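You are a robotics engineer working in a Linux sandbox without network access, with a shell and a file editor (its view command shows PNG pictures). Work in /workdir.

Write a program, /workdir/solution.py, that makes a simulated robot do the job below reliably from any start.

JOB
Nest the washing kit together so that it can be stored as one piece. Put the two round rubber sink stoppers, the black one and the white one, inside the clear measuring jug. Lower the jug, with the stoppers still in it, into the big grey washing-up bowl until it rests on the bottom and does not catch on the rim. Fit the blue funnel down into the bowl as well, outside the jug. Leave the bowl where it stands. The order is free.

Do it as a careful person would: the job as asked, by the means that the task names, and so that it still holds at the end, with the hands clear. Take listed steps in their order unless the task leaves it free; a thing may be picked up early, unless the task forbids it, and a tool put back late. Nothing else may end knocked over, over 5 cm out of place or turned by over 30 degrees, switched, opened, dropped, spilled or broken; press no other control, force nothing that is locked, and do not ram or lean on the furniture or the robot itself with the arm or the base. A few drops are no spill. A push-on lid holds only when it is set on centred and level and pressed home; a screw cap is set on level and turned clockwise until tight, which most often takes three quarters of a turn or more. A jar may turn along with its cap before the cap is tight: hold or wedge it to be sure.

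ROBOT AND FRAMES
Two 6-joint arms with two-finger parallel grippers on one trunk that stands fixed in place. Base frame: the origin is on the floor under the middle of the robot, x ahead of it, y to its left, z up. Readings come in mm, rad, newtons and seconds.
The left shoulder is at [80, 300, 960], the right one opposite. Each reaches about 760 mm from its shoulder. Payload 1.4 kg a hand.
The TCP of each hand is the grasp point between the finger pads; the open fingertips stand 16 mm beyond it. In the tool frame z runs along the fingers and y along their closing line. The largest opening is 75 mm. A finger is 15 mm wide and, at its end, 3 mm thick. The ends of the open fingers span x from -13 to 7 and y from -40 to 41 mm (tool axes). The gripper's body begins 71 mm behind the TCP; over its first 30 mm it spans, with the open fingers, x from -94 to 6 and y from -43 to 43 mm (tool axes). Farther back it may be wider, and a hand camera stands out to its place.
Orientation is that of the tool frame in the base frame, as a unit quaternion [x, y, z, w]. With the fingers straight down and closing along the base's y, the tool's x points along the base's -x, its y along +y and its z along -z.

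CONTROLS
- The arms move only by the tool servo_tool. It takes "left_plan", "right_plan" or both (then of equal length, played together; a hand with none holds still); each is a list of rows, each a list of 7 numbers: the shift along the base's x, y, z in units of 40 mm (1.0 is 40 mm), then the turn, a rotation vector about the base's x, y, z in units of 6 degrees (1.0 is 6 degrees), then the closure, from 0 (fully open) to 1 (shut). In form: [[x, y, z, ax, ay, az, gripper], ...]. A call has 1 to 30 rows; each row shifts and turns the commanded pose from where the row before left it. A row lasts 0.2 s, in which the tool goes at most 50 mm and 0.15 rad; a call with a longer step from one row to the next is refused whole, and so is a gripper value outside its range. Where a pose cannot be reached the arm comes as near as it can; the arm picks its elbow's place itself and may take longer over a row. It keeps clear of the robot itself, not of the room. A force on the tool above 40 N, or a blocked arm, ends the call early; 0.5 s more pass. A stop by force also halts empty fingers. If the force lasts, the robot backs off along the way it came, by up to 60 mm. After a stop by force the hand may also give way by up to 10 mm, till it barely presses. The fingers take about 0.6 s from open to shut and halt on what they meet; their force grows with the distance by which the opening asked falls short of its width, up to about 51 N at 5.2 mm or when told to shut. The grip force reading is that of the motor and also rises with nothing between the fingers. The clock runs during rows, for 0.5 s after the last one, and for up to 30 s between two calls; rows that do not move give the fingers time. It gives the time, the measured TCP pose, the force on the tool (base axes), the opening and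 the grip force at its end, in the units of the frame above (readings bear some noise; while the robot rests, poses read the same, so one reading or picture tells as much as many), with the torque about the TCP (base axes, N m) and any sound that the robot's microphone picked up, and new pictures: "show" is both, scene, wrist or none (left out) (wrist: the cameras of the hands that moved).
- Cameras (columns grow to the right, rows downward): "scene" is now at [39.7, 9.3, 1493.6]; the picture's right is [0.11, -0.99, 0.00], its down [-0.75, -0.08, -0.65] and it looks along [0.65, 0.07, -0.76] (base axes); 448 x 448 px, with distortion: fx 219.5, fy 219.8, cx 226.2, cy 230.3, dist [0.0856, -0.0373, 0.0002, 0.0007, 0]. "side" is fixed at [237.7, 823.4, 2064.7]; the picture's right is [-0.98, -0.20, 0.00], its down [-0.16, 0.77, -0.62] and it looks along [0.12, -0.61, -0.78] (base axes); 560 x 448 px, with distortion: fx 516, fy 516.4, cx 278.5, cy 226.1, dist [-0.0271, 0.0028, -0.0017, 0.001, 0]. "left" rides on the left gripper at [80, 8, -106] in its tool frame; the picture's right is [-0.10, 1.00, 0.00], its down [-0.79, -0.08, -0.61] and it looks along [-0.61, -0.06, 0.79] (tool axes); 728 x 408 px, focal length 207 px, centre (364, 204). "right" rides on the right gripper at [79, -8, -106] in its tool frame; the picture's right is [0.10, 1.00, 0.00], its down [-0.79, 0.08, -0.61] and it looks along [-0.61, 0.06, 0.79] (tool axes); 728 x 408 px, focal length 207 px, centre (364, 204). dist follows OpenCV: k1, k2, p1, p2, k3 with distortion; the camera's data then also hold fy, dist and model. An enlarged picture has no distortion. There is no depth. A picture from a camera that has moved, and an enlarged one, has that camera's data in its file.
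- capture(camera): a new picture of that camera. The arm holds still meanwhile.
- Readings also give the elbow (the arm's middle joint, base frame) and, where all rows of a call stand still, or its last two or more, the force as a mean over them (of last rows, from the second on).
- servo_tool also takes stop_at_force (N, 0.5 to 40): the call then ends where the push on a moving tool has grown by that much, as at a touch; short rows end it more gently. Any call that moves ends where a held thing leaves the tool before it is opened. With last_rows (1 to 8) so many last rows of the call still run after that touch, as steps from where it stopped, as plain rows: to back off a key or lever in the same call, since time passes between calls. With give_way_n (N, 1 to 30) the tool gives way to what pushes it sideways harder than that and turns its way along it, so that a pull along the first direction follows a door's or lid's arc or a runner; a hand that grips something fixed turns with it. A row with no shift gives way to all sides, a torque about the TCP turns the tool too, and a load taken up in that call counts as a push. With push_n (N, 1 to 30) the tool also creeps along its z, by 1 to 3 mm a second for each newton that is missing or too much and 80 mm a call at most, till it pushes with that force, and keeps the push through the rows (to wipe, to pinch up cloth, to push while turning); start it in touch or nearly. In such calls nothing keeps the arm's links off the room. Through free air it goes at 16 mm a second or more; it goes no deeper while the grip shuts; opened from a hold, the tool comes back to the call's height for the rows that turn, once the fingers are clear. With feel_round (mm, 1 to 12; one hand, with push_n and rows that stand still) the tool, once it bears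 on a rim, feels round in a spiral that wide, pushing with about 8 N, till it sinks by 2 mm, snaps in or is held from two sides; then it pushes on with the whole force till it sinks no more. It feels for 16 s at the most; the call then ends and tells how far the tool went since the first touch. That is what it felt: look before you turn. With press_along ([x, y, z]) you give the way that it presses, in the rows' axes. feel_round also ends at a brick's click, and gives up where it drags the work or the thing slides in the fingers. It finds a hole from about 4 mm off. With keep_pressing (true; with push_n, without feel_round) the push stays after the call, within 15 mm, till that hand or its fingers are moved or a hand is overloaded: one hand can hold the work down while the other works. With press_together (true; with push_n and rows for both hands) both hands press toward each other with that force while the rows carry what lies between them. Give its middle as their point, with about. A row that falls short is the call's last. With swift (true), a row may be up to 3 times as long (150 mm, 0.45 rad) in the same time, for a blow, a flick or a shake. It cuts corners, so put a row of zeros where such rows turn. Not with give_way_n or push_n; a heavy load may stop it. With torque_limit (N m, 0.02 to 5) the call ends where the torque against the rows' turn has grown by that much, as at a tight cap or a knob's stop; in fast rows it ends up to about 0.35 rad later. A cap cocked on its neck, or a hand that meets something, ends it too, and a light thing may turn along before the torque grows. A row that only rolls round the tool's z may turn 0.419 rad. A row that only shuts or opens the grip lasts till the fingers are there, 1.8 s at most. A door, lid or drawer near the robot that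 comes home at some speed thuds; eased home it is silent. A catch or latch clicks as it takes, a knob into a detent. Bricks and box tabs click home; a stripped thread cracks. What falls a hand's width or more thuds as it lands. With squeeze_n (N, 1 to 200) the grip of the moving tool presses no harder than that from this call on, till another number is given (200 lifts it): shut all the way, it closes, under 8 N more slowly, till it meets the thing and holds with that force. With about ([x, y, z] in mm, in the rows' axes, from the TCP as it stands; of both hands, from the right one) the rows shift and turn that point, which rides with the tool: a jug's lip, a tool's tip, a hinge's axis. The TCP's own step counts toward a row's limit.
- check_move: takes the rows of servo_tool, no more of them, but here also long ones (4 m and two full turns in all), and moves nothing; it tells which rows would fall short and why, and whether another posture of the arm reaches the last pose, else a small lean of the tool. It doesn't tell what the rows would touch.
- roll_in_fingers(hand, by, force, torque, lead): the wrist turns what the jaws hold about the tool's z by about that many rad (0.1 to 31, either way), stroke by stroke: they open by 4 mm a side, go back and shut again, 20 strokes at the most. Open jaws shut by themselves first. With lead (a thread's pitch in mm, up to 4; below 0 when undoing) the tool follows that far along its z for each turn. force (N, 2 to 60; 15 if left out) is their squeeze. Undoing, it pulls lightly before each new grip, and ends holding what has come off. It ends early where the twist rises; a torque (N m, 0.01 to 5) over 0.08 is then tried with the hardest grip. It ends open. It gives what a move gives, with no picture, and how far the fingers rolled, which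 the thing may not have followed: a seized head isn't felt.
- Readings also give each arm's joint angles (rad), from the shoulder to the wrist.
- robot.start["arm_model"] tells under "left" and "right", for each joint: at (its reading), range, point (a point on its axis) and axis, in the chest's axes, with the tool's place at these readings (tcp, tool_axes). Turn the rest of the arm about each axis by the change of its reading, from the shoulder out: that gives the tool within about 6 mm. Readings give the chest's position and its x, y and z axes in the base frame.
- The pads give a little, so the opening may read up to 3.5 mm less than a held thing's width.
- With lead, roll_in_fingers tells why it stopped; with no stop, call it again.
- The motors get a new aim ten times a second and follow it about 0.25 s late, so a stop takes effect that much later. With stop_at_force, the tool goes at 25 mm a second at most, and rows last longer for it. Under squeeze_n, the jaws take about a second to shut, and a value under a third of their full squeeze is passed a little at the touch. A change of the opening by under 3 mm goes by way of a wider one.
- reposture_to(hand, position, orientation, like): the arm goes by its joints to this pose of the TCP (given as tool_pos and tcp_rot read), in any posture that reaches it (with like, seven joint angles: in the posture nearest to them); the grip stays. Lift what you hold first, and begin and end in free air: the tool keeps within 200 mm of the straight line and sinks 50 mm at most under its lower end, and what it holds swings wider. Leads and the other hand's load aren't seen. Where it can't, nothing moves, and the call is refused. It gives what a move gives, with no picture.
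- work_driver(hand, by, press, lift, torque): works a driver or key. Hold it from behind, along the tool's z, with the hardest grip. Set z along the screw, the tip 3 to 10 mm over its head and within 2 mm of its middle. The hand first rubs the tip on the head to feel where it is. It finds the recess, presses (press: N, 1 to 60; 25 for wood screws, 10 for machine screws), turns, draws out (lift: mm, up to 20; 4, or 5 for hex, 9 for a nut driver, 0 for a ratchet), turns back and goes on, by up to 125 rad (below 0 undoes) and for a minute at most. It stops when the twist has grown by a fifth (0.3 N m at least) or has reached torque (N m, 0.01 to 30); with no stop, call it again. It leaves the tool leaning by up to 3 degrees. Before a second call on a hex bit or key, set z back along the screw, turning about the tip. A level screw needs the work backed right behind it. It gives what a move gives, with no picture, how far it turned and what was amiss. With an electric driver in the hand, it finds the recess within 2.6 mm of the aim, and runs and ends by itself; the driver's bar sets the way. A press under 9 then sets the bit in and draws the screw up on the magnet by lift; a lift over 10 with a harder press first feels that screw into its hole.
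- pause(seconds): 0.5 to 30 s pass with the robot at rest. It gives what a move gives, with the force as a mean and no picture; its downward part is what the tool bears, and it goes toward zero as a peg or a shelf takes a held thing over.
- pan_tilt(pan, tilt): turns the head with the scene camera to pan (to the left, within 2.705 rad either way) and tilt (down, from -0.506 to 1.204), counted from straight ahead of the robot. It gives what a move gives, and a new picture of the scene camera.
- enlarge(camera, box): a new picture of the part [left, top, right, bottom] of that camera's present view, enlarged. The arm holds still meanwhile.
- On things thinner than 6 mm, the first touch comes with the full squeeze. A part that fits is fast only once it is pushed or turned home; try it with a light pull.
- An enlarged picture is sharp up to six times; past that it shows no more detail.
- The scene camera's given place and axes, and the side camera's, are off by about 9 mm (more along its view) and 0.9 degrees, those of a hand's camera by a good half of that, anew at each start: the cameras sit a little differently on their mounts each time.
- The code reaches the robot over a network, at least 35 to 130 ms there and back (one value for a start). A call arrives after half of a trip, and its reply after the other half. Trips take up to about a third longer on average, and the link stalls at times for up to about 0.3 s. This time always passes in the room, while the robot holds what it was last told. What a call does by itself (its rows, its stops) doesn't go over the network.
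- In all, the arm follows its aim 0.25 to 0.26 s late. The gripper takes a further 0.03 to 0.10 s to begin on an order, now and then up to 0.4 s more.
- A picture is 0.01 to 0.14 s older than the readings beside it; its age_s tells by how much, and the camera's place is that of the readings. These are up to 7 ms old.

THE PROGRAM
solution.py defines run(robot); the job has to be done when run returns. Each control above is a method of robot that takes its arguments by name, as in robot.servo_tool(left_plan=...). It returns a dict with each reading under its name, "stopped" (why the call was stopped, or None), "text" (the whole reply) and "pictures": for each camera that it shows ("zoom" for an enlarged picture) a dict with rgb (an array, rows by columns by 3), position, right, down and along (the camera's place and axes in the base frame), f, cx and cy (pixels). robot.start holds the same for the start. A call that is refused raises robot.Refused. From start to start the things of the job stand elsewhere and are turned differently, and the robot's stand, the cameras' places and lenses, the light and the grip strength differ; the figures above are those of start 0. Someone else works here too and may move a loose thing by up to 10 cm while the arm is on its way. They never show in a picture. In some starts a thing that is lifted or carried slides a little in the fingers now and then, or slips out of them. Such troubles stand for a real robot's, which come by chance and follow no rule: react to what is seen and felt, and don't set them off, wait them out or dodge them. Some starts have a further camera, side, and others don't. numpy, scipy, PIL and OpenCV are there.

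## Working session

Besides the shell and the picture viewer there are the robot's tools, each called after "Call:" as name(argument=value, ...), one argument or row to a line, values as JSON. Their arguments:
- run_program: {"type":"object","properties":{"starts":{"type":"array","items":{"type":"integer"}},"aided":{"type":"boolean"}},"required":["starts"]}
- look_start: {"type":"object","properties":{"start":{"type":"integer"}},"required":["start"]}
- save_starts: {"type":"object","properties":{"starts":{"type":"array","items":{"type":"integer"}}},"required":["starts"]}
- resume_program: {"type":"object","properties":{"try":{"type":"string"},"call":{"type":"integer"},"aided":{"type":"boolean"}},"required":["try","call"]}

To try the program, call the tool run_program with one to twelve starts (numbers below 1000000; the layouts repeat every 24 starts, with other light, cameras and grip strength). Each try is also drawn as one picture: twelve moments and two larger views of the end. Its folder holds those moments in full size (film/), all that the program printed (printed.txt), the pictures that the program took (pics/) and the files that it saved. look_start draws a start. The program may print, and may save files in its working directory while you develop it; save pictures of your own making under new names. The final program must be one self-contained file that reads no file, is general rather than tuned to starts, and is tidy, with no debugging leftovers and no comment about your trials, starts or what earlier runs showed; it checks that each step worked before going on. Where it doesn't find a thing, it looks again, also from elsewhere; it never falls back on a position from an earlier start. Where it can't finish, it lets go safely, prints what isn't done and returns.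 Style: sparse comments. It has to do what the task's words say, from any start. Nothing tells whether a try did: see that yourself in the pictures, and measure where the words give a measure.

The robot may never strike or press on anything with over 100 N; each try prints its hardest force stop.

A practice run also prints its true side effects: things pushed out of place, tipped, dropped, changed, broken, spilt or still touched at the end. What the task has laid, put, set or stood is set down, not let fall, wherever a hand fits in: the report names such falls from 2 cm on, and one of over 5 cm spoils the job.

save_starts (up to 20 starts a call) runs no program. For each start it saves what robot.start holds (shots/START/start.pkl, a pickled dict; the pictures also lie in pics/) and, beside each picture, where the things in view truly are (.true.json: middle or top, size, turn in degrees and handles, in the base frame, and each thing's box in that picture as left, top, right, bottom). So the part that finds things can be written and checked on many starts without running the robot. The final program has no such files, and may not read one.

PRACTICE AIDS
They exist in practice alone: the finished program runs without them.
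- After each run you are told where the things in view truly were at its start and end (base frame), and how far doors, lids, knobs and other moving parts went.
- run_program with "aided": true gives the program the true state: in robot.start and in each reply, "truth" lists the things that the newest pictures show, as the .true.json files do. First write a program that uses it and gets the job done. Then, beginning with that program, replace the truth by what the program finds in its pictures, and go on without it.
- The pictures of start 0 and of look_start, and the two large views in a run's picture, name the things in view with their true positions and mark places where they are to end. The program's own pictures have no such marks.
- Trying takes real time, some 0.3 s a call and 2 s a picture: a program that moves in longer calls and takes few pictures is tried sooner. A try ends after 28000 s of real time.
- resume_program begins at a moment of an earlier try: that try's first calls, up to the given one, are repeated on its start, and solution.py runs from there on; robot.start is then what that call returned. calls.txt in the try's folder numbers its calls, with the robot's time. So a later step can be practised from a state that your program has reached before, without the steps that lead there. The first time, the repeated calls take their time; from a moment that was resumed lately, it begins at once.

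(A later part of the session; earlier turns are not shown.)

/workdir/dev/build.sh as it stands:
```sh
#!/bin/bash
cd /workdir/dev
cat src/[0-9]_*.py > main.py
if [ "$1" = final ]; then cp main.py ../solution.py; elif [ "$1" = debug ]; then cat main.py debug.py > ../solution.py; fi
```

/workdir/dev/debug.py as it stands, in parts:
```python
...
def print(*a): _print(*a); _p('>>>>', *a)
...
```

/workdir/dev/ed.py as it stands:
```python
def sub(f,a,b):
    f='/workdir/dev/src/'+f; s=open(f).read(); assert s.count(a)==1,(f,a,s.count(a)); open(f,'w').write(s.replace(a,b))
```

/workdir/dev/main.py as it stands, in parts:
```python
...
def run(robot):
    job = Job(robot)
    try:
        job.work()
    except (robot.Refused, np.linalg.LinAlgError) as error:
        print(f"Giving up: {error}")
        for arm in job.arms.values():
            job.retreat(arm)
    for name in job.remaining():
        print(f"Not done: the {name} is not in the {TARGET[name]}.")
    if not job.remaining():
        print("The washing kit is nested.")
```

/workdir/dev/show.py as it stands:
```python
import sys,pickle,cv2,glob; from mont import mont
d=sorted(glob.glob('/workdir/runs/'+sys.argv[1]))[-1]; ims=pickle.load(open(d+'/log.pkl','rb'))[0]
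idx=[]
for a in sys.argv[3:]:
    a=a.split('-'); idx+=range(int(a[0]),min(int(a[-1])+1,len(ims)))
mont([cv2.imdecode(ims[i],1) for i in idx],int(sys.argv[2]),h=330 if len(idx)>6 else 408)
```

```bash
cd /workdir/dev; python show.py 014_start101 3 42 64 66 67 70 72; grep -A22 "#62 " ../runs/014_start101/trace.txt | sed 's/ eye .*//' | cut -c1-170
```

```text
[113 168.2] #62 sight right jug 0 True q 0.59 vis 0.86 inn [ 1.8  5.3 -1.2  0.5  0.2  1.8] err None
[114 174.5]   follow right [ 686.2 -323.6 1035.8  -21.5   59.9    3. ] off [-1.4  0.   2.7  0.  -0.1  0.3] [-3.1, -0.7, -0.2]
[115 174.5] #63 sight right jug 0 True q 0.53 vis 0.68 inn [-1.6 -0.1  2.   0.3 -0.1  0.6] err None
[116 177.3]   follow right [ 708.1 -331.6  986.   -21.5   59.9    3. ] off [-1.1  0.8  2.4  0.2  0.   0.2] [-4.8, -0.5, -0.3]
[119 180.8]   settle off [ 0.9 -1.1  1.1  0.2 -0.3 -0.2] lead [-1.1 -1.4  3.3] [4.6, 0.5, 1.0]
[120 180.8] #64 sight right jug 0 False q 0.44 vis 0.68 inn [-0.9 -2.7  0.4  0.6 -0.  -0.1] err None
[121 180.8] #65 sight scene jug 0 True q 0.61 vis 0.66 inn [ 0.7 -0.4 -0.4 -0.   0.1 -1.1] err None
[122 183.0]   fingers 0 6.6 57.4
[123 185.0]   follow right [ 709.4 -332.8 1017.6  -21.9   60.3    3.4] off [-2.8 -0.2 -4.5 -0.2  1.   0.1] [-8.9, 0.0, -4.4]
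[124 185.0] #66 sight scene jug 0 True q 0.67 vis 0.67 inn [-2.6  0.   0.8 -0.9 -1.   3.6] err None
[125 185.0] #67 sight right jug 0 False q 0.43 vis 0.56 inn [ 0.7 -1.9  0.6  0.4 -0.6  1.1] err None
[125 185.0]   GRIP jug True tcp [-46.5  35.6 129.3] w 6.6 est [ 718.3 -277.3  883. ] 1 true None
[126 191.7]   follow right [ 493.9  -96.3 1167.7   15.8   49.8    0. ] off [ 1.  -1.5 -4.  -0.7  0.5  0.1] [-1.3, -2.7, -6.0]
[127 191.7] #68 sight right bowl 0 True q 0.61 vis 0.91 inn [ 4.9 -0.6  0.3  0.3  0.3 -1.3] err None
[128 191.7] #69 sight scene jug 0 True q 0.69 vis 0.86 inn [ 4.3 -4.7 -1.1  0.3 -0.9 -0.3] err None
[129 191.7] #70 sight right jug 0 False q 0.38 vis 0.56 inn [-0.8  2.4  1.2  1.   0.7  0.7] err None
[129 191.7]   GRIP jug True tcp [-44.5  33.5 129.1] w 6.6 est [ 449.7  -64.  1034.3] 11 true None
[130 199.4]   follow right [ 632.6  -60.9 1017.   -14.5   58.6    4.1] off [-1.5 -1.7 -2.7 -0.8  0.9  0.2] [0.1, 0.8, -1.0]
[131 199.4] #71 sight scene jug 0 True q 0.57 vis 0.35 inn [12.1 -0.3 -4.9  0.1 -3.  -3.1] err None
[131 199.4]   GRIP jug True tcp [-44.4  33.8 131.5] w 6.6 est [638.9 -10.2 881.5] 1 true None
[132 201.7]   follow right [631.5 -63.1 990.4 -14.3  57.9   3.1] off [ 3.3  2.1  2.9  0.5 -0.6  0.1] [8.9, 5.1, 2.8]
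[134 203.8]   fingers 26.0 26.4 0.1
[135 206.0]   follow right [ 619.1  -57.4 1033.1  -14.1   58.2    3.6] off [-0.2 -0.4  0.1 -0.   0.4  0.3] [-1.3, -0.7, -2.9]
```

View /workdir/dev/v.png

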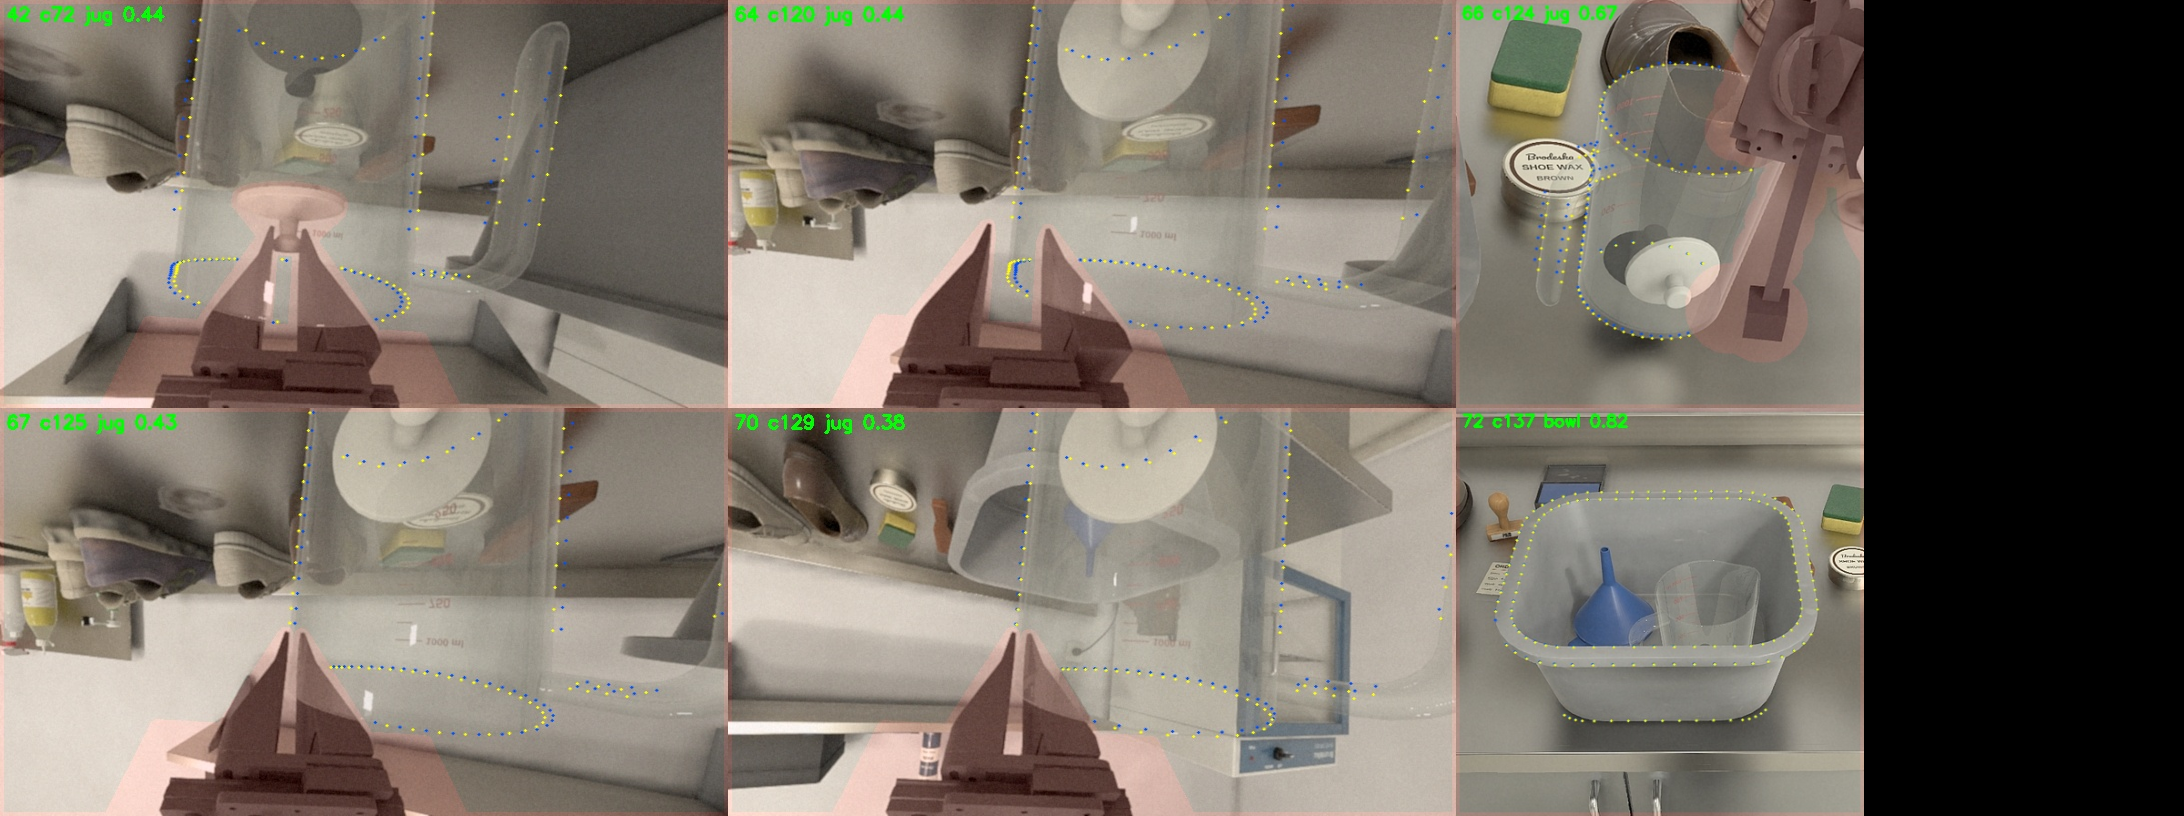

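```bash
cd /workdir/dev; python - <<'E'
from ed import sub
sub('7_job.py','''    except (robot.Refused, np.linalg.LinAlgError) as error:
        print(f"Giving up: {error}")''','''    except Exception as error:
        print(f"Giving up: {error!r}")''')
E
./build.sh debug; python -m pyflakes main.py 2>&1 | head; python - <<'E'
import ast,re
s=open('/workdir/dev/main.py').read(); t=ast.parse(s)
for n in ast.walk(t):
    if isinstance(n,(ast.FunctionDef,ast.ClassDef)) and len(re.findall(r'\b'+n.name+r'\b',s))<2: print('unused',n.name)
    if isinstance(n,ast.FunctionDef):
        st={x.id for x in ast.walk(n) if isinstance(x,ast.Name) and isinstance(x.ctx,ast.Store)}|{a.arg for a in n.args.args}
        ld={x.id for x in ast.walk(n) if isinstance(x,ast.Name) and isinstance(x.ctx,ast.Load)}
        if st-ld-{'_','self'}: print(n.name,st-ld-{'_','self'})
for m in set(re.findall(r'\b[A-Z][A-Z_]+\b',s)):
    if len(re.findall(r'\b'+m+r'\b',s))<2: print('const',m)
E
awk 'length>120' main.py; wc -l main.py
```

```text
python3.13: No module named pyflakes
unused run
const INTER_LINEAR
1316 main.py
```

Call:
run_program(
  starts=[108,109,110,111,112,113,114,115,4805,24007,480008,720010],
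)

```text
start 108: the program ran to its end; ended at 205 s after 145 calls; force stops 0; side effects: none; picture: runs/015_start108/film.png
truly, at the start (base frame, mm): black sink stopper middle [409.0, -111.0, 876.0], turned 173.0 degrees; measuring jug middle [564.0, -124.0, 930.0], turned -11.0 degrees; white sink stopper middle [477.0, -351.0, 876.0], turned 12.0 degrees; washing up bowl middle [550.0, 150.0, 933.0], turned -90.0 degrees; funnel middle [449.0, 448.0, 920.0], turned -86.0 degrees; top drawer middle [597.0, -457.0, 705.0], slid to 0.0 (shut 0.0, open 440.0); brown wax tin's lid middle [720.0, -130.0, 878.0], turned -90.0 degrees; brown wax tin middle [720.0, -130.0, 869.0], turned -90.0 degrees; order card middle [710.0, 370.0, 858.0], turned -97.0 degrees; left brown Gresparo loafer middle [830.0, -255.0, 900.0], turned 0.0 degrees; second drawer middle [597.0, -457.0, 534.0], slid to 0.0 (shut 0.0, open 440.0); left cupboard door middle [429.0, 417.0, 475.0], turned to 0.0 degrees (shut 0.0, open 95.0)
truly, at the end (base frame, mm): black sink stopper middle [528.0, 93.0, 884.0], turned -178.0 degrees; measuring jug middle [534.0, 87.0, 934.0], turned 48.0 degrees; white sink stopper middle [509.0, 55.0, 892.0], turned 97.0 degrees; washing up bowl middle [550.0, 150.0, 933.0], turned -90.0 degrees; funnel middle [594.0, 203.0, 924.0], turned -112.0 degrees
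truly, parts that move: top drawer slides from 0 (shut) to 440 (open) mm: 0 at the start, 0 to 0 on the way, 0 at the end; second drawer slides from 0 (shut) to 440 (open) mm: 0 at the start, 0 to 0 on the way, 0 at the end; left cupboard door turns from 0 (shut) to 95 (open) degrees: 0 at the start, 0 to 0 on the way, 0 at the end; right cupboard door turns from 0 (shut) to 95 (open) degrees: 0 at the start, 0 to 0 on the way, 0 at the end
Setback: the black stopper is no longer where it was.
The washing kit is nested.
cpu 53

start 109: the program ran to its end; ended at 197 s after 128 calls; force stops 0; side effects: none; picture: runs/015_start109/film.png
truly, at the start (base frame, mm): black sink stopper middle [467.0, -219.0, 876.0], turned 104.0 degrees; measuring jug middle [549.0, -369.0, 930.0], turned -91.0 degrees; white sink stopper middle [429.0, -410.0, 876.0], turned 116.0 degrees; washing up bowl middle [550.0, 50.0, 933.0], turned -90.0 degrees; funnel middle [555.0, 377.0, 920.0], turned 79.0 degrees; order card middle [710.0, 270.0, 858.0], turned -97.0 degrees; left cupboard door middle [429.0, 317.0, 475.0], turned to 0.0 degrees (shut 0.0, open 95.0); brown wax tin's lid middle [720.0, -230.0, 878.0], turned -90.0 degrees; brown wax tin middle [720.0, -230.0, 869.0], turned -90.0 degrees; top drawer middle [597.0, -557.0, 705.0], slid to 0.0 (shut 0.0, open 440.0); rubber stamp middle [830.0, 320.0, 897.0], turned -73.0 degrees; left brown ankle boot middle [820.0, 450.0, 951.0], turned 0.0 degrees
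truly, at the end (base frame, mm): black sink stopper middle [499.0, -19.0, 884.0], turned 152.0 degrees; measuring jug middle [516.0, -20.0, 934.0], turned -26.0 degrees; white sink stopper middle [510.0, 12.0, 903.0], turned 168.0 degrees; washing up bowl middle [550.0, 50.0, 933.0], turned -90.0 degrees; funnel middle [590.0, 122.0, 924.0], turned 79.0 degrees
truly, parts that move: left cupboard door turns from 0 (shut) to 95 (open) degrees: 0 at the start, 0 to 0 on the way, 0 at the end; top drawer slides from 0 (shut) to 440 (open) mm: 0 at the start, 0 to 0 on the way, 0 at the end; right cupboard door turns from 0 (shut) to 95 (open) degrees: 0 at the start, 0 to 0 on the way, 0 at the end; second drawer slides from 0 (shut) to 440 (open) mm: 0 at the start, 0 to 0 on the way, 0 at the end
The washing kit is nested.
cpu 49

start 110: the program ran to its end; ended at 193 s after 130 calls; force stops 0; side effects: none; picture: runs/015_start110/film.png
truly, at the start (base frame, mm): black sink stopper middle [526.0, -254.0, 876.0], turned -13.0 degrees; measuring jug middle [663.0, -335.0, 930.0], turned 98.0 degrees; white sink stopper middle [520.0, -449.0, 876.0], turned -121.0 degrees; washing up bowl middle [650.0, 0.0, 933.0], turned -90.0 degrees; funnel middle [541.0, 309.0, 920.0], turned 20.0 degrees; order card middle [810.0, 220.0, 858.0], turned -97.0 degrees; left cupboard door middle [529.0, 267.0, 475.0], turned to 0.0 degrees (shut 0.0, open 95.0)
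truly, at the end (base frame, mm): black sink stopper middle [602.0, -69.0, 884.0], turned -31.0 degrees; measuring jug middle [601.0, -53.0, 934.0], turned 85.0 degrees; white sink stopper middle [628.0, -74.0, 908.0], turned -106.0 degrees; washing up bowl middle [650.0, 0.0, 933.0], turned -90.0 degrees; funnel middle [705.0, 39.0, 924.0], turned -60.0 degrees
truly, parts that move: left cupboard door turns from 0 (shut) to 95 (open) degrees: 0 at the start, 0 to 0 on the way, 0 at the end; right cupboard door turns from 0 (shut) to 95 (open) degrees: 0 at the start, 0 to 0 on the way, 0 at the end; top drawer slides from 0 (shut) to 440 (open) mm: 0 at the start, 0 to 0 on the way, 0 at the end; second drawer slides from 0 (shut) to 440 (open) mm: 0 at the start, 0 to 0 on the way, 0 at the end
The washing kit is nested.
cpu 47

start 111: the program ran to its end; ended at 193 s after 131 calls; force stops 0; side effects: none; picture: runs/015_start111/film.png
truly, at the start (base frame, mm): black sink stopper middle [512.0, -266.0, 876.0], turned -96.0 degrees; measuring jug middle [654.0, -379.0, 930.0], turned 95.0 degrees; white sink stopper middle [531.0, -426.0, 876.0], turned 71.0 degrees; washing up bowl middle [650.0, 0.0, 933.0], turned -90.0 degrees; funnel middle [572.0, 395.0, 920.0], turned -122.0 degrees; order card middle [810.0, 220.0, 858.0], turned -97.0 degrees; left cupboard door middle [529.0, 267.0, 475.0], turned to 0.0 degrees (shut 0.0, open 95.0)
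truly, at the end (base frame, mm): black sink stopper middle [616.0, -71.0, 884.0], turned -98.0 degrees; measuring jug middle [604.0, -51.0, 934.0], turned 85.0 degrees; white sink stopper middle [582.0, -48.0, 894.0], turned 169.0 degrees; washing up bowl middle [650.0, 0.0, 933.0], turned -90.0 degrees; funnel middle [693.0, 61.0, 924.0], turned -142.0 degrees
truly, parts that move: left cupboard door turns from 0 (shut) to 95 (open) degrees: 0 at the start, 0 to 0 on the way, 0 at the end; right cupboard door turns from 0 (shut) to 95 (open) degrees: 0 at the start, 0 to 0 on the way, 0 at the end; top drawer slides from 0 (shut) to 440 (open) mm: 0 at the start, 0 to 0 on the way, 0 at the end; second drawer slides from 0 (shut) to 440 (open) mm: 0 at the start, 0 to 0 on the way, 0 at the end
The washing kit is nested.
cpu 49

start 112: the program ran to its end; ended at 208 s after 136 calls; force stops 0; side effects: none; picture: runs/015_start112/film.png
truly, at the start (base frame, mm): black sink stopper middle [509.0, -196.0, 876.0], turned -82.0 degrees; measuring jug middle [691.0, -214.0, 930.0], turned -89.0 degrees; white sink stopper middle [589.0, -398.0, 876.0], turned 99.0 degrees; washing up bowl middle [650.0, 100.0, 933.0], turned -90.0 degrees; funnel middle [663.0, 457.0, 920.0], turned -4.0 degrees; top drawer middle [697.0, -507.0, 705.0], slid to 0.0 (shut 0.0, open 440.0); order card middle [810.0, 320.0, 858.0], turned -97.0 degrees; left cupboard door middle [529.0, 367.0, 475.0], turned to 0.0 degrees (shut 0.0, open 95.0); brown wax tin's lid middle [820.0, -180.0, 878.0], turned -90.0 degrees; brown wax tin middle [820.0, -180.0, 869.0], turned -90.0 degrees
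truly, at the end (base frame, mm): black sink stopper middle [601.0, 49.0, 884.0], turned -39.0 degrees; measuring jug middle [595.0, 33.0, 934.0], turned -51.0 degrees; white sink stopper middle [558.0, 50.0, 898.0], turned 87.0 degrees; washing up bowl middle [650.0, 100.0, 933.0], turned -90.0 degrees; funnel middle [712.0, 157.0, 924.0], turned -50.0 degrees
truly, parts that move: top drawer slides from 0 (shut) to 440 (open) mm: 0 at the start, 0 to 0 on the way, 0 at the end; left cupboard door turns from 0 (shut) to 95 (open) degrees: 0 at the start, 0 to 0 on the way, 0 at the end; right cupboard door turns from 0 (shut) to 95 (open) degrees: 0 at the start, 0 to 0 on the way, 0 at the end; second drawer slides from 0 (shut) to 440 (open) mm: 0 at the start, 0 to 0 on the way, 0 at the end
The washing kit is nested.
cpu 49

start 113: the program ran to its end; ended at 198 s after 132 calls; force stops 0; side effects: none; picture: runs/015_start113/film.png
truly, at the start (base frame, mm): black sink stopper middle [514.0, -201.0, 876.0], turned 5.0 degrees; measuring jug middle [656.0, -303.0, 930.0], turned -103.0 degrees; white sink stopper middle [509.0, -402.0, 876.0], turned 81.0 degrees; washing up bowl middle [650.0, 50.0, 933.0], turned -90.0 degrees; funnel middle [566.0, 341.0, 920.0], turned -172.0 degrees; order card middle [810.0, 270.0, 858.0], turned -97.0 degrees; brown wax tin's lid middle [820.0, -230.0, 878.0], turned -90.0 degrees; brown wax tin middle [820.0, -230.0, 869.0], turned -90.0 degrees; left cupboard door middle [529.0, 317.0, 475.0], turned to 0.0 degrees (shut 0.0, open 95.0); top drawer middle [697.0, -557.0, 705.0], slid to 0.0 (shut 0.0, open 440.0)
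truly, at the end (base frame, mm): black sink stopper middle [607.0, 17.0, 884.0], turned 39.0 degrees; measuring jug middle [600.0, -5.0, 934.0], turned -66.0 degrees; white sink stopper middle [569.0, -8.0, 905.0], turned 113.0 degrees; washing up bowl middle [650.0, 50.0, 933.0], turned -90.0 degrees; funnel middle [689.0, 114.0, 924.0], turned 174.0 degrees
truly, parts that move: left cupboard door turns from 0 (shut) to 95 (open) degrees: 0 at the start, 0 to 0 on the way, 0 at the end; top drawer slides from 0 (shut) to 440 (open) mm: 0 at the start, 0 to 0 on the way, 0 at the end; right cupboard door turns from 0 (shut) to 95 (open) degrees: 0 at the start, 0 to 0 on the way, 0 at the end; second drawer slides from 0 (shut) to 440 (open) mm: 0 at the start, 0 to 0 on the way, 0 at the end
The washing kit is nested.
cpu 49

start 114: the program ran to its end; ended at 199 s after 132 calls; force stops 0; side effects: none; picture: runs/015_start114/film.png
truly, at the start (base frame, mm): black sink stopper middle [514.0, -201.0, 876.0], turned -28.0 degrees; measuring jug middle [650.0, -265.0, 930.0], turned -90.0 degrees; white sink stopper middle [528.0, -355.0, 876.0], turned 118.0 degrees; washing up bowl middle [632.0, 85.0, 933.0], turned 2.0 degrees; funnel middle [637.0, 408.0, 920.0], turned 91.0 degrees; order card middle [810.0, 270.0, 858.0], turned -97.0 degrees; brown wax tin's lid middle [820.0, -230.0, 878.0], turned -90.0 degrees; brown wax tin middle [820.0, -230.0, 869.0], turned -90.0 degrees; left cupboard door middle [529.0, 317.0, 475.0], turned to 0.0 degrees (shut 0.0, open 95.0); top drawer middle [697.0, -557.0, 705.0], slid to 0.0 (shut 0.0, open 440.0)
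truly, at the end (base frame, mm): black sink stopper middle [577.0, 75.0, 884.0], turned -4.0 degrees; measuring jug middle [570.0, 50.0, 934.0], turned -72.0 degrees; white sink stopper middle [542.0, 54.0, 893.0], turned -95.0 degrees; washing up bowl middle [632.0, 85.0, 933.0], turned 2.0 degrees; funnel middle [691.0, 139.0, 924.0], turned 135.0 degrees
truly, parts that move: left cupboard door turns from 0 (shut) to 95 (open) degrees: 0 at the start, 0 to 0 on the way, 0 at the end; top drawer slides from 0 (shut) to 440 (open) mm: 0 at the start, 0 to 0 on the way, 0 at the end; right cupboard door turns from 0 (shut) to 95 (open) degrees: 0 at the start, 0 to 0 on the way, 0 at the end; second drawer slides from 0 (shut) to 440 (open) mm: 0 at the start, 0 to 0 on the way, 0 at the end
The washing kit is nested.
cpu 50

start 115: the program ran to its end; ended at 204 s after 136 calls; force stops 0; side effects: none; picture: runs/015_start115/film.png
truly, at the start (base frame, mm): black sink stopper middle [534.0, -284.0, 876.0], turned 32.0 degrees; measuring jug middle [650.0, -315.0, 930.0], turned -90.0 degrees; white sink stopper middle [520.0, -435.0, 876.0], turned 159.0 degrees; washing up bowl middle [624.0, 27.0, 933.0], turned -1.0 degrees; funnel middle [552.0, 306.0, 920.0], turned -119.0 degrees; order card middle [810.0, 220.0, 858.0], turned -97.0 degrees; left cupboard door middle [529.0, 267.0, 475.0], turned to 0.0 degrees (shut 0.0, open 95.0)
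truly, at the end (base frame, mm): black sink stopper middle [563.0, 16.0, 884.0], turned 29.0 degrees; measuring jug middle [556.0, 3.0, 934.0], turned -70.0 degrees; white sink stopper middle [553.0, 47.0, 903.0], turned -167.0 degrees; washing up bowl middle [624.0, 27.0, 933.0], turned -1.0 degrees; funnel middle [684.0, 68.0, 924.0], turned -115.0 degrees
truly, parts that move: left cupboard door turns from 0 (shut) to 95 (open) degrees: 0 at the start, 0 to 0 on the way, 0 at the end; top drawer slides from 0 (shut) to 440 (open) mm: 0 at the start, 0 to 0 on the way, 0 at the end; right cupboard door turns from 0 (shut) to 95 (open) degrees: 0 at the start, 0 to 0 on the way, 0 at the end; second drawer slides from 0 (shut) to 440 (open) mm: 0 at the start, 0 to 0 on the way, 0 at the end
The washing kit is nested.
cpu 50

start 4805: the program ran to its end; ended at 208 s after 132 calls; force stops 0; side effects: none; picture: runs/015_start4805/film.png
truly, at the start (base frame, mm): black sink stopper middle [579.0, -215.0, 876.0], turned 6.0 degrees; measuring jug middle [727.0, -262.0, 930.0], turned 112.0 degrees; white sink stopper middle [560.0, -314.0, 876.0], turned -27.0 degrees; washing up bowl middle [700.0, 50.0, 933.0], turned -90.0 degrees; funnel middle [620.0, 408.0, 920.0], turned 137.0 degrees; left cupboard door middle [579.0, 317.0, 475.0], turned to 0.0 degrees (shut 0.0, open 95.0)
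truly, at the end (base frame, mm): black sink stopper middle [661.0, 6.0, 885.0], turned -45.0 degrees; measuring jug middle [649.0, 4.0, 934.0], turned 117.0 degrees; white sink stopper middle [655.0, -38.0, 898.0], turned 35.0 degrees; washing up bowl middle [700.0, 50.0, 933.0], turned -90.0 degrees; funnel middle [746.0, 122.0, 924.0], turned 136.0 degrees
truly, parts that move: left cupboard door turns from 0 (shut) to 95 (open) degrees: 0 at the start, 0 to 0 on the way, 0 at the end; top drawer slides from 0 (shut) to 440 (open) mm: 0 at the start, 0 to 0 on the way, 0 at the end; right cupboard door turns from 0 (shut) to 95 (open) degrees: 0 at the start, 0 to 0 on the way, 0 at the end
The washing kit is nested.
cpu 49

start 24007: the program ran to its end; ended at 206 s after 134 calls; force stops 0; side effects: none; picture: runs/015_start24007/film.png
truly, at the start (base frame, mm): black sink stopper middle [574.0, -137.0, 876.0], turned 174.0 degrees; measuring jug middle [694.0, -240.0, 930.0], turned -97.0 degrees; white sink stopper middle [518.0, -283.0, 876.0], turned -105.0 degrees; washing up bowl middle [650.0, 100.0, 933.0], turned -90.0 degrees; funnel middle [615.0, 453.0, 920.0], turned 26.0 degrees; top drawer middle [697.0, -507.0, 705.0], slid to 0.0 (shut 0.0, open 440.0); order card middle [810.0, 320.0, 858.0], turned -97.0 degrees; left cupboard door middle [529.0, 367.0, 475.0], turned to 0.0 degrees (shut 0.0, open 95.0); brown wax tin's lid middle [820.0, -180.0, 878.0], turned -90.0 degrees; brown wax tin middle [820.0, -180.0, 869.0], turned -90.0 degrees
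truly, at the end (base frame, mm): black sink stopper middle [609.0, 62.0, 884.0], turned 170.0 degrees; measuring jug middle [600.0, 42.0, 934.0], turned -67.0 degrees; white sink stopper middle [571.0, 45.0, 892.0], turned -165.0 degrees; washing up bowl middle [656.0, 100.0, 933.0], turned -91.0 degrees; funnel middle [709.0, 170.0, 924.0], turned -4.0 degrees
truly, parts that move: top drawer slides from 0 (shut) to 440 (open) mm: 0 at the start, 0 to 0 on the way, 0 at the end; left cupboard door turns from 0 (shut) to 95 (open) degrees: 0 at the start, 0 to 0 on the way, 0 at the end; right cupboard door turns from 0 (shut) to 95 (open) degrees: 0 at the start, 0 to 0 on the way, 0 at the end
The washing kit is nested.
cpu 50

start 480008: the program ran to its end; ended at 206 s after 136 calls; force stops 0; side effects: none; picture: runs/015_start480008/film.png
truly, at the start (base frame, mm): black sink stopper middle [586.0, -260.0, 876.0], turned 160.0 degrees; measuring jug middle [700.0, -315.0, 930.0], turned -90.0 degrees; white sink stopper middle [591.0, -462.0, 876.0], turned 85.0 degrees; washing up bowl middle [700.0, 0.0, 933.0], turned -90.0 degrees; funnel middle [707.0, 284.0, 920.0], turned -54.0 degrees
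truly, at the end (base frame, mm): black sink stopper middle [654.0, -30.0, 888.0], turned -180.0 degrees; measuring jug middle [643.0, -50.0, 934.0], turned -73.0 degrees; white sink stopper middle [615.0, -27.0, 894.0], turned 108.0 degrees; washing up bowl middle [700.0, 0.0, 933.0], turned -90.0 degrees; funnel middle [744.0, 51.0, 924.0], turned -82.0 degrees
truly, parts that move: top drawer slides from 0 (shut) to 440 (open) mm: 0 at the start, 0 to 0 on the way, 0 at the end; right cupboard door turns from 0 (shut) to 95 (open) degrees: 0 at the start, 0 to 0 on the way, 0 at the end; second drawer slides from 0 (shut) to 440 (open) mm: 0 at the start, 0 to 0 on the way, 0 at the end
The washing kit is nested.
cpu 50

start 720010: the program ran to its end; ended at 210 s after 136 calls; force stops 0; side effects: none; picture: runs/015_start720010/film.png
truly, at the start (base frame, mm): black sink stopper middle [560.0, -220.0, 876.0], turned -148.0 degrees; measuring jug middle [674.0, -374.0, 930.0], turned 94.0 degrees; white sink stopper middle [511.0, -360.0, 876.0], turned 158.0 degrees; washing up bowl middle [650.0, 50.0, 933.0], turned -90.0 degrees; funnel middle [617.0, 375.0, 920.0], turned -139.0 degrees; order card middle [810.0, 270.0, 858.0], turned -97.0 degrees; brown wax tin's lid middle [820.0, -230.0, 878.0], turned -90.0 degrees; brown wax tin middle [820.0, -230.0, 869.0], turned -90.0 degrees; left cupboard door middle [529.0, 317.0, 475.0], turned to 0.0 degrees (shut 0.0, open 95.0); top drawer middle [697.0, -557.0, 705.0], slid to 0.0 (shut 0.0, open 440.0)
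truly, at the end (base frame, mm): black sink stopper middle [601.0, -20.0, 884.0], turned -176.0 degrees; measuring jug middle [597.0, -3.0, 934.0], turned 85.0 degrees; white sink stopper middle [621.0, -34.0, 914.0], turned 102.0 degrees; washing up bowl middle [650.0, 50.0, 933.0], turned -90.0 degrees; funnel middle [697.0, 114.0, 924.0], turned -155.0 degrees
truly, parts that move: left cupboard door turns from 0 (shut) to 95 (open) degrees: 0 at the start, 0 to 0 on the way, 0 at the end; top drawer slides from 0 (shut) to 440 (open) mm: 0 at the start, 0 to 0 on the way, 0 at the end; right cupboard door turns from 0 (shut) to 95 (open) degrees: 0 at the start, 0 to 0 on the way, 0 at the end; second drawer slides from 0 (shut) to 440 (open) mm: 0 at the start, 0 to 0 on the way, 0 at the end
The washing kit is nested.
cpu 51
```

```bash
cd /workdir/dev; python summ.py '015*'
```

```text
015_start108 bla 34/34/33 whi 35/35/35 fun 101/100/101 jug 124/126/126 | minq 0.64 0.83 0.5 0.63 0.83 | #18 right black  0 F q0.16 v0.54; #19 scene black  0 F q0.14 v0.52; #20 right black  120 F q0.30 v1.00; [ 28  38.5] >>>> Setback: the black stopper is no longer where it was.; #28 scene black  20 T q0.72 v0.88
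015_start109 bla 35/35/35 whi 35/35/35 fun 102/101/101 jug 114/115/115 | minq 0.72 0.77 0.55 0.78 0.73 | #64 scene jug 0 F q0.22 v0.15
015_start110 bla 36/35/36 whi 35/35/35 fun 100/99/100 jug 120/121/121 | minq 0.61 0.81 0.55 0.78 0.85 | #64 scene jug 0 F q0.42 v0.21
015_start111 bla 35/35/35 whi 35/35/35 fun 101/100/101 jug 120/119/119 | minq 0.6 0.65 0.57 0.77 0.76 | #31 right white  0 F q0.04 v1.00; #32 scene white  0 F q0.02 v1.00; #33 right white  120 T q0.87 v1.00; #66 scene jug 0 F q0.30 v0.14
015_start112 bla 34/34/34 whi 34/34/34 fun 99/99/99 jug 124/128/127 | minq 0.6 0.75 0.5 0.73 0.76 | 
015_start113 bla 36/36/36 whi 36/36/36 fun 98/98/99 jug 120/120/122 | minq 0.66 0.81 0.51 0.77 0.79 | 
015_start114 bla 35/35/35 whi 35/35/35 fun 100/100/100 jug 120/120/120 | minq 0.66 0.6 0.55 0.84 0.84 | 
015_start115 bla 32/33/33 whi 34/34/34 fun 100/101/101 jug 122/123/124 | minq 0.69 0.46 0.68 0.79 0.83 | #18 right black  0 F q0.10 v1.00; #19 scene black  0 F q0.00 v0.98; #20 right black  120 T q0.85 v1.00
015_start24007 bla 33/33/34 whi 36/36/36 fun 100/100/100 jug 131/130/132 | minq 0.61 0.8 0.47 0.49 0.78 | #47 scene funnel 0 F q0.29 v0.41; #50 scene funnel 0 F q0.74 v0.74; #52 scene funnel 0 F q0.42 v0.24; #65 right jug 0 F q0.45 v0.60
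015_start480008 bla 36/36/36 whi 35/35/35 fun 99/99/99 jug 128/128/128 | minq 0.76 0.55 0.6 0.82 0.84 | 
015_start4805 bla 35/35/36 whi 37/37/37 fun 100/100/100 jug 133/130/131 | minq 0.77 0.63 0.52 0.74 0.76 | [ 44  65.6]    !! None {'heard': 'thud'}
015_start720010 bla 34/34/34 whi 35/35/35 fun 101/100/101 jug 128/128/128 | minq 0.67 0.67 0.51 0.68 0.85 | #31 right white  0 F q0.11 v1.00; #32 scene white  0 F q0.09 v1.00; #33 right white  120 T q0.89 v1.00; #68 scene jug 0 F q0.20 v0.11
```

```bash
cd /workdir/dev; grep -A62 "#43 " ../runs/015_start24007/trace.txt | sed 's/ err None//' | cut -c1-170; python show.py 015_start108 4 18 19 20 28; cp v.png v2.png; python show.py 015_start24007 4 46-53
```

```text
[ 78 113.4] #43 sight left funnel 0 True q 0.87 vis 0.88 inn [12.6 55.8 -0.4  0.7 -1.  -0.2] eye [-0.1  0.  -0.   4.2  0.1 -1.4]
[ 79 116.6]   follow left [ 589.8  453.  1006.9   17.8   57.5    0. ] off [ 0.4 -0.4 -0.1  0.2  0.1 -0.2] [4.2, 0.9, 0.7]
[ 80 116.6] #44 sight left funnel 0 True q 0.94 vis 0.59 inn [17.  -2.  -4.4 -3.2  0.4  0.4] eye [-0.1 -0.   0.   1.2  1.1  0.9]
[ 81 119.4]   follow left [618.6 460.9 957.9  17.8  57.5   0. ] off [ 0.3 -1.6  1.3  0.2 -0.2 -0.5] [-5.8, -1.4, -0.6]
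[ 82 120.6]   settle off [-0.5  1.3 -0.3 -0.1  0.1  0.4] lead [ 0.6  1.6 -3.1] [-4.5, -2.9, -1.0]
[ 83 120.6] #45 sight left funnel 0 True q 0.91 vis 0.66 inn [ 8.  -0.4  0.8 -1.3 -0.6  0.3] eye [-0.1 -0.   0.1 -0.1  1.4  1.6]
[ 84 122.0]   settle off [ 0.5 -0.6  0.6  0.2  0.  -0.2] lead [ 0.4 -0.7 -4.2] [-6.4, 0.0, -0.8]
[ 85 122.0] #46 sight left funnel 0 True q 0.92 vis 0.63 inn [ 3.3 -3.2  0.6 -0.8 -0.6  0.3] eye [-0.1 -0.   0.1 -0.2  1.6  2. ]
[ 86 123.7]   fingers 0 16.4 49.6
[ 87 125.7]   follow left [621.1 461.5 988.4  17.6  57.5   0.1] off [ 0.2 -0.1 -3.7  0.   0.3 -0.1] [-0.4, 0.3, -4.2]
[ 88 125.7] #47 sight scene funnel 0 False q 0.29 vis 0.41 inn [-4.2 11.9  4.9  2.1  0.1 -0.2] eye [-8.7  4.3  9.5 -1.3 -0.8  1.3]
[ 89 125.7] #48 sight left funnel 0 True q 0.96 vis 0.40 inn [ 1.8 -0.1  0.4 -0.2 -1.4  0. ] eye [-0.1 -0.   0.1 -0.2  1.6  2. ]
[ 89 125.7]   GRIP funnel True tcp [  0.1  -0.5 100.2] w 16.4 est [622.3 461.1 884.6] 0 true None
[ 90 130.2]   follow left [ 500.7  325.2 1143.9  -11.4   45.     0. ] off [ 0.4  2.2 -1.2  0.1 -0.3  0.3] [-4.2, -0.6, -4.4]
[ 91 130.2] #49 sight left bowl 0 True q 0.74 vis 0.63 inn [-36.2 -42.6  -0.   -0.6   1.5  -1.8] eye [-0.1 -0.   0.1 -0.4  1.6  2.2]
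[ 92 130.2] #50 sight scene funnel 0 False q 0.74 vis 0.74 inn [16.9 41.   7.2  1.   0.6  2.4] eye [-8.8  4.2  9.6 -1.3 -0.8  1.3]
[ 93 130.2] #51 sight left funnel 0 True q 0.95 vis 0.40 inn [ 0.8 -0.3 -0.2 -0.5 -0.8  0.2] eye [-0.1 -0.   0.1 -0.4  1.6  2.2]
[ 93 130.2]   GRIP funnel True tcp [  0.1  -0.4 100.1] w 16.4 est [ 483.   330.8 1044.7] 11 true None
[ 94 138.1]   follow left [679.8 134.7 988.2 -13.   56.6   0.4] off [-3.7 -1.2  1.1 -0.1  0.1 -0.3] [-2.8, -0.4, 1.0]
[ 95 138.1] #52 sight scene funnel 0 False q 0.42 vis 0.24 inn [14.9 44.2 15.5  8.1 -1.5  1.8] eye [-8.8  4.2  9.6 -1.3 -0.8  1.3]
[ 96 138.1] #53 sight left funnel 0 True q 0.93 vis 0.40 inn [ 0.1 -0.  -0.2 -0.2 -0.7 -0.1] eye [-0.1 -0.   0.1 -0.4  1.6  2.2]
[ 96 138.1]   GRIP funnel True tcp [ -0.2  -0.3 100.3] w 16.4 est [675.9 133.  888.9] 0 true None
[ 97 140.7]   follow left [676.1 133.4 958.3 -13.3  56.6   0.3] off [ 1.2 -1.5  7.9 -0.3 -1.1 -0.1] [5.5, -2.0, 4.0]
[ 99 142.9]   fingers 32.0 32.4 0.1
[100 145.1]   follow left [ 675.   132.2 1010.1  -13.3   57.6    0.2] off [-0.9 -0.9 -2.4  0.1  0.1 -0.1] [-2.8, 1.0, -2.1]
[101 151.9]   follow left [ 230.  480. 1050.   46.   35.    0.] off [-0.2  0.3  1.6  0.4 -0.4 -0.2] [0.7, -1.5, -0.8]
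[102 151.9] #54 sight scene bowl 0 True q 0.61 vis 1.00 inn [36.9 41.7  0.8  0.4  0.2  0.9] eye [-9.   4.3  9.8 -1.3 -0.8  1.3]
[103 151.9] #55 sight scene funnel 0 True q 0.87 vis 0.81 inn [30.4 47.2  0.1  0.3 -0.2  0. ] eye [-9.   4.2  9.8 -1.3 -0.8  1.3]
[104 151.9] #56 sight scene jug 0 True q 0.66 vis 1.00 inn [ 0.5 -0.4 -0.   0.1  0.2 -0.2] eye [-9.   4.5  9.7 -1.3 -0.8  1.3]
[105 158.4]   follow right [ 620.8 -241.9 1067.9    2.9   46.8    0. ] off [-0.9 -0.6  1.   0.1 -0.4 -0.2] [-7.5, -1.0, -4.4]
[106 158.4] #57 sight right jug 0 True q 0.70 vis 0.85 inn [-0.2  2.4  0.4  0.2 -0.   1.3] eye [ 0.   0.  -0.   1.1 -0.1 -0.6]
[107 165.3]   follow right [ 651.9 -258.5 1038.   -33.6   60.1    3. ] off [-1.4 -0.2  1.2  0.1  0.1  0.2] [-6.4, -2.5, -2.5]
[108 165.3] #58 sight right jug 0 True q 0.53 vis 0.68 inn [ 1.1  1.   1.   0.4 -0.2  0.8] eye [ 0.   0.  -0.   1.2 -0.  -0.7]
[109 167.9]   follow right [ 669.4 -269.5  986.9  -33.6   60.1    3. ] off [-1.4 -0.2  3.3  0.2 -0.1 -0.1] [-0.3, 1.1, 1.7]
[111 170.3]   settle off [ 1.1 -0.4 -0.7  0.1 -0.3 -0.1] lead [ 0.1 -1.7  0.9] [-0.8, -0.1, -0.8]
[112 170.3] #59 sight right jug 0 True q 0.56 vis 0.70 inn [ 1.5 -3.7  0.2  0.5 -0.9 -1.2] eye [ 0.   0.  -0.   1.3  0.  -0.8]
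[115 174.4]   settle off [ 1.3  1.9  0.8  0.2 -0.4  0.3] lead [ 1.   0.8 12.1] [3.6, 0.3, -0.4]
[116 174.4] #60 sight right jug 0 True q 0.54 vis 0.69 inn [ 0.7  1.6  0.7  0.3 -0.7 -0.2] eye [ 0.   0.  -0.   1.4 -0.  -0.8]
[117 176.1]   fingers 0 7.8 50.1
[118 178.0]   follow right [ 670.2 -268.1 1018.9  -33.3   60.4    3.4] off [-2.4 -0.3 -6.7 -0.5  0.9  0.3] [-6.9, -1.5, -4.7]
[119 178.0] #61 sight scene jug 0 True q 0.65 vis 0.50 inn [ 0.9 -1.7  0.4 -0.4 -2.6  2.9] eye [-9.1  4.5  9.6 -1.3 -0.8  1.3]
[120 178.0] #62 sight right jug 0 True q 0.60 vis 0.59 inn [-1.   1.5  0.   0.4 -0.   0.8] eye [ 0.   0.  -0.   1.3  0.  -0.8]
[120 178.0]   GRIP jug True tcp [ 50.5 -20.2 130.7] w 7.8 est [ 691.8 -222.2  881. ] 1 true None
[121 184.6]   follow right [ 456.9  -35.5 1164.2   17.9   49.4    0. ] off [-0.5 -1.8 -0.2 -0.6 -0.  -0.1] [-3.7, -4.0, -6.2]
[122 184.6] #63 sight right bowl 0 True q 0.65 vis 0.91 inn [-9.7  7.  -0.   0.5  0.1  1.7] eye [ 0.   0.  -0.   1.1  0.7 -0.7]
[123 184.6] #64 sight scene jug 0 True q 0.70 vis 0.80 inn [ 1.5  3.4 -0.9 -0.6  0.4  0.2] eye [-6.   5.   9.5 -1.2 -0.8  1.3]
[124 184.6] #65 sight right jug 0 False q 0.45 vis 0.60 inn [ 1.  -2.6  1.6 -0.8  1.1  1.2] eye [-0.   0.  -0.   1.   0.7 -0.7]
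[124 184.6]   GRIP jug True tcp [ 51.6 -22.3 130.4] w 7.8 est [ 419.6   -4.9 1032.3] 11 true None
[125 191.7]   follow right [ 599.     6.3 1018.4   -8.6   59.6    3.3] off [-4.4 -0.5 -6.2 -1.2  1.   0.6] [-6.2, -4.0, -4.7]
[126 191.7] #66 sight scene jug 0 True q 0.47 vis 0.26 inn [10.   1.9  0.  -0.1 -5.2 -3.3] eye [-6.1  4.8  9.6 -1.2 -0.8  1.3]
[126 191.7]   GRIP jug True tcp [ 52.7 -22.1 132.3] w 7.8 est [598.8  61.4 878.3] 2 true None
[127 194.0]   follow right [593.5   7.8 991.6  -8.   58.8   2. ] off [ 1.5  1.4  4.1  0.5 -0.8  0.2] [5.7, 5.8, 0.9]
[129 196.1]   fingers 26.0 25.7 0.0
[130 198.3]   follow right [ 567.5   12.4 1029.1   -7.6   59.2    2.6] off [ 1.6 -0.8 -2.2  0.   0.  -0.1] [3.5, 2.0, 0.0]
[131 204.7]   follow right [ 230. -480. 1050.  -46.   35.    0.] off [ 0.1 -1.1 -2.8  0.3  0.2  0.1] [-1.1, 2.0, -2.7]
[132 204.7] #67 sight scene bowl 0 True q 0.75 vis 1.00 inn [ 0.5  0.7  0.1  0.4 -0.2 -0.4] eye [-6.3  4.7  9.6 -1.2 -0.8  1.3]
[133 204.7] #68 sight scene funnel 0 True q 0.80 vis 0.81 inn [ 0.4  0.2 -0.3  0.2 -0.1  0.1] eye [-6.3  4.7  9.5 -1.2 -0.8  1.3]
[134 204.7] #69 sight scene jug 0 True q 0.75 vis 0.65 inn [-2.  -5.   1.6 -0.5  0.3  3.2] eye [-6.3  4.8  9.7 -1.2 -0.8  1.3]
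[134 204.7] >>>> The washing kit is nested.
[134 204.7] >>>> cpu 50
```

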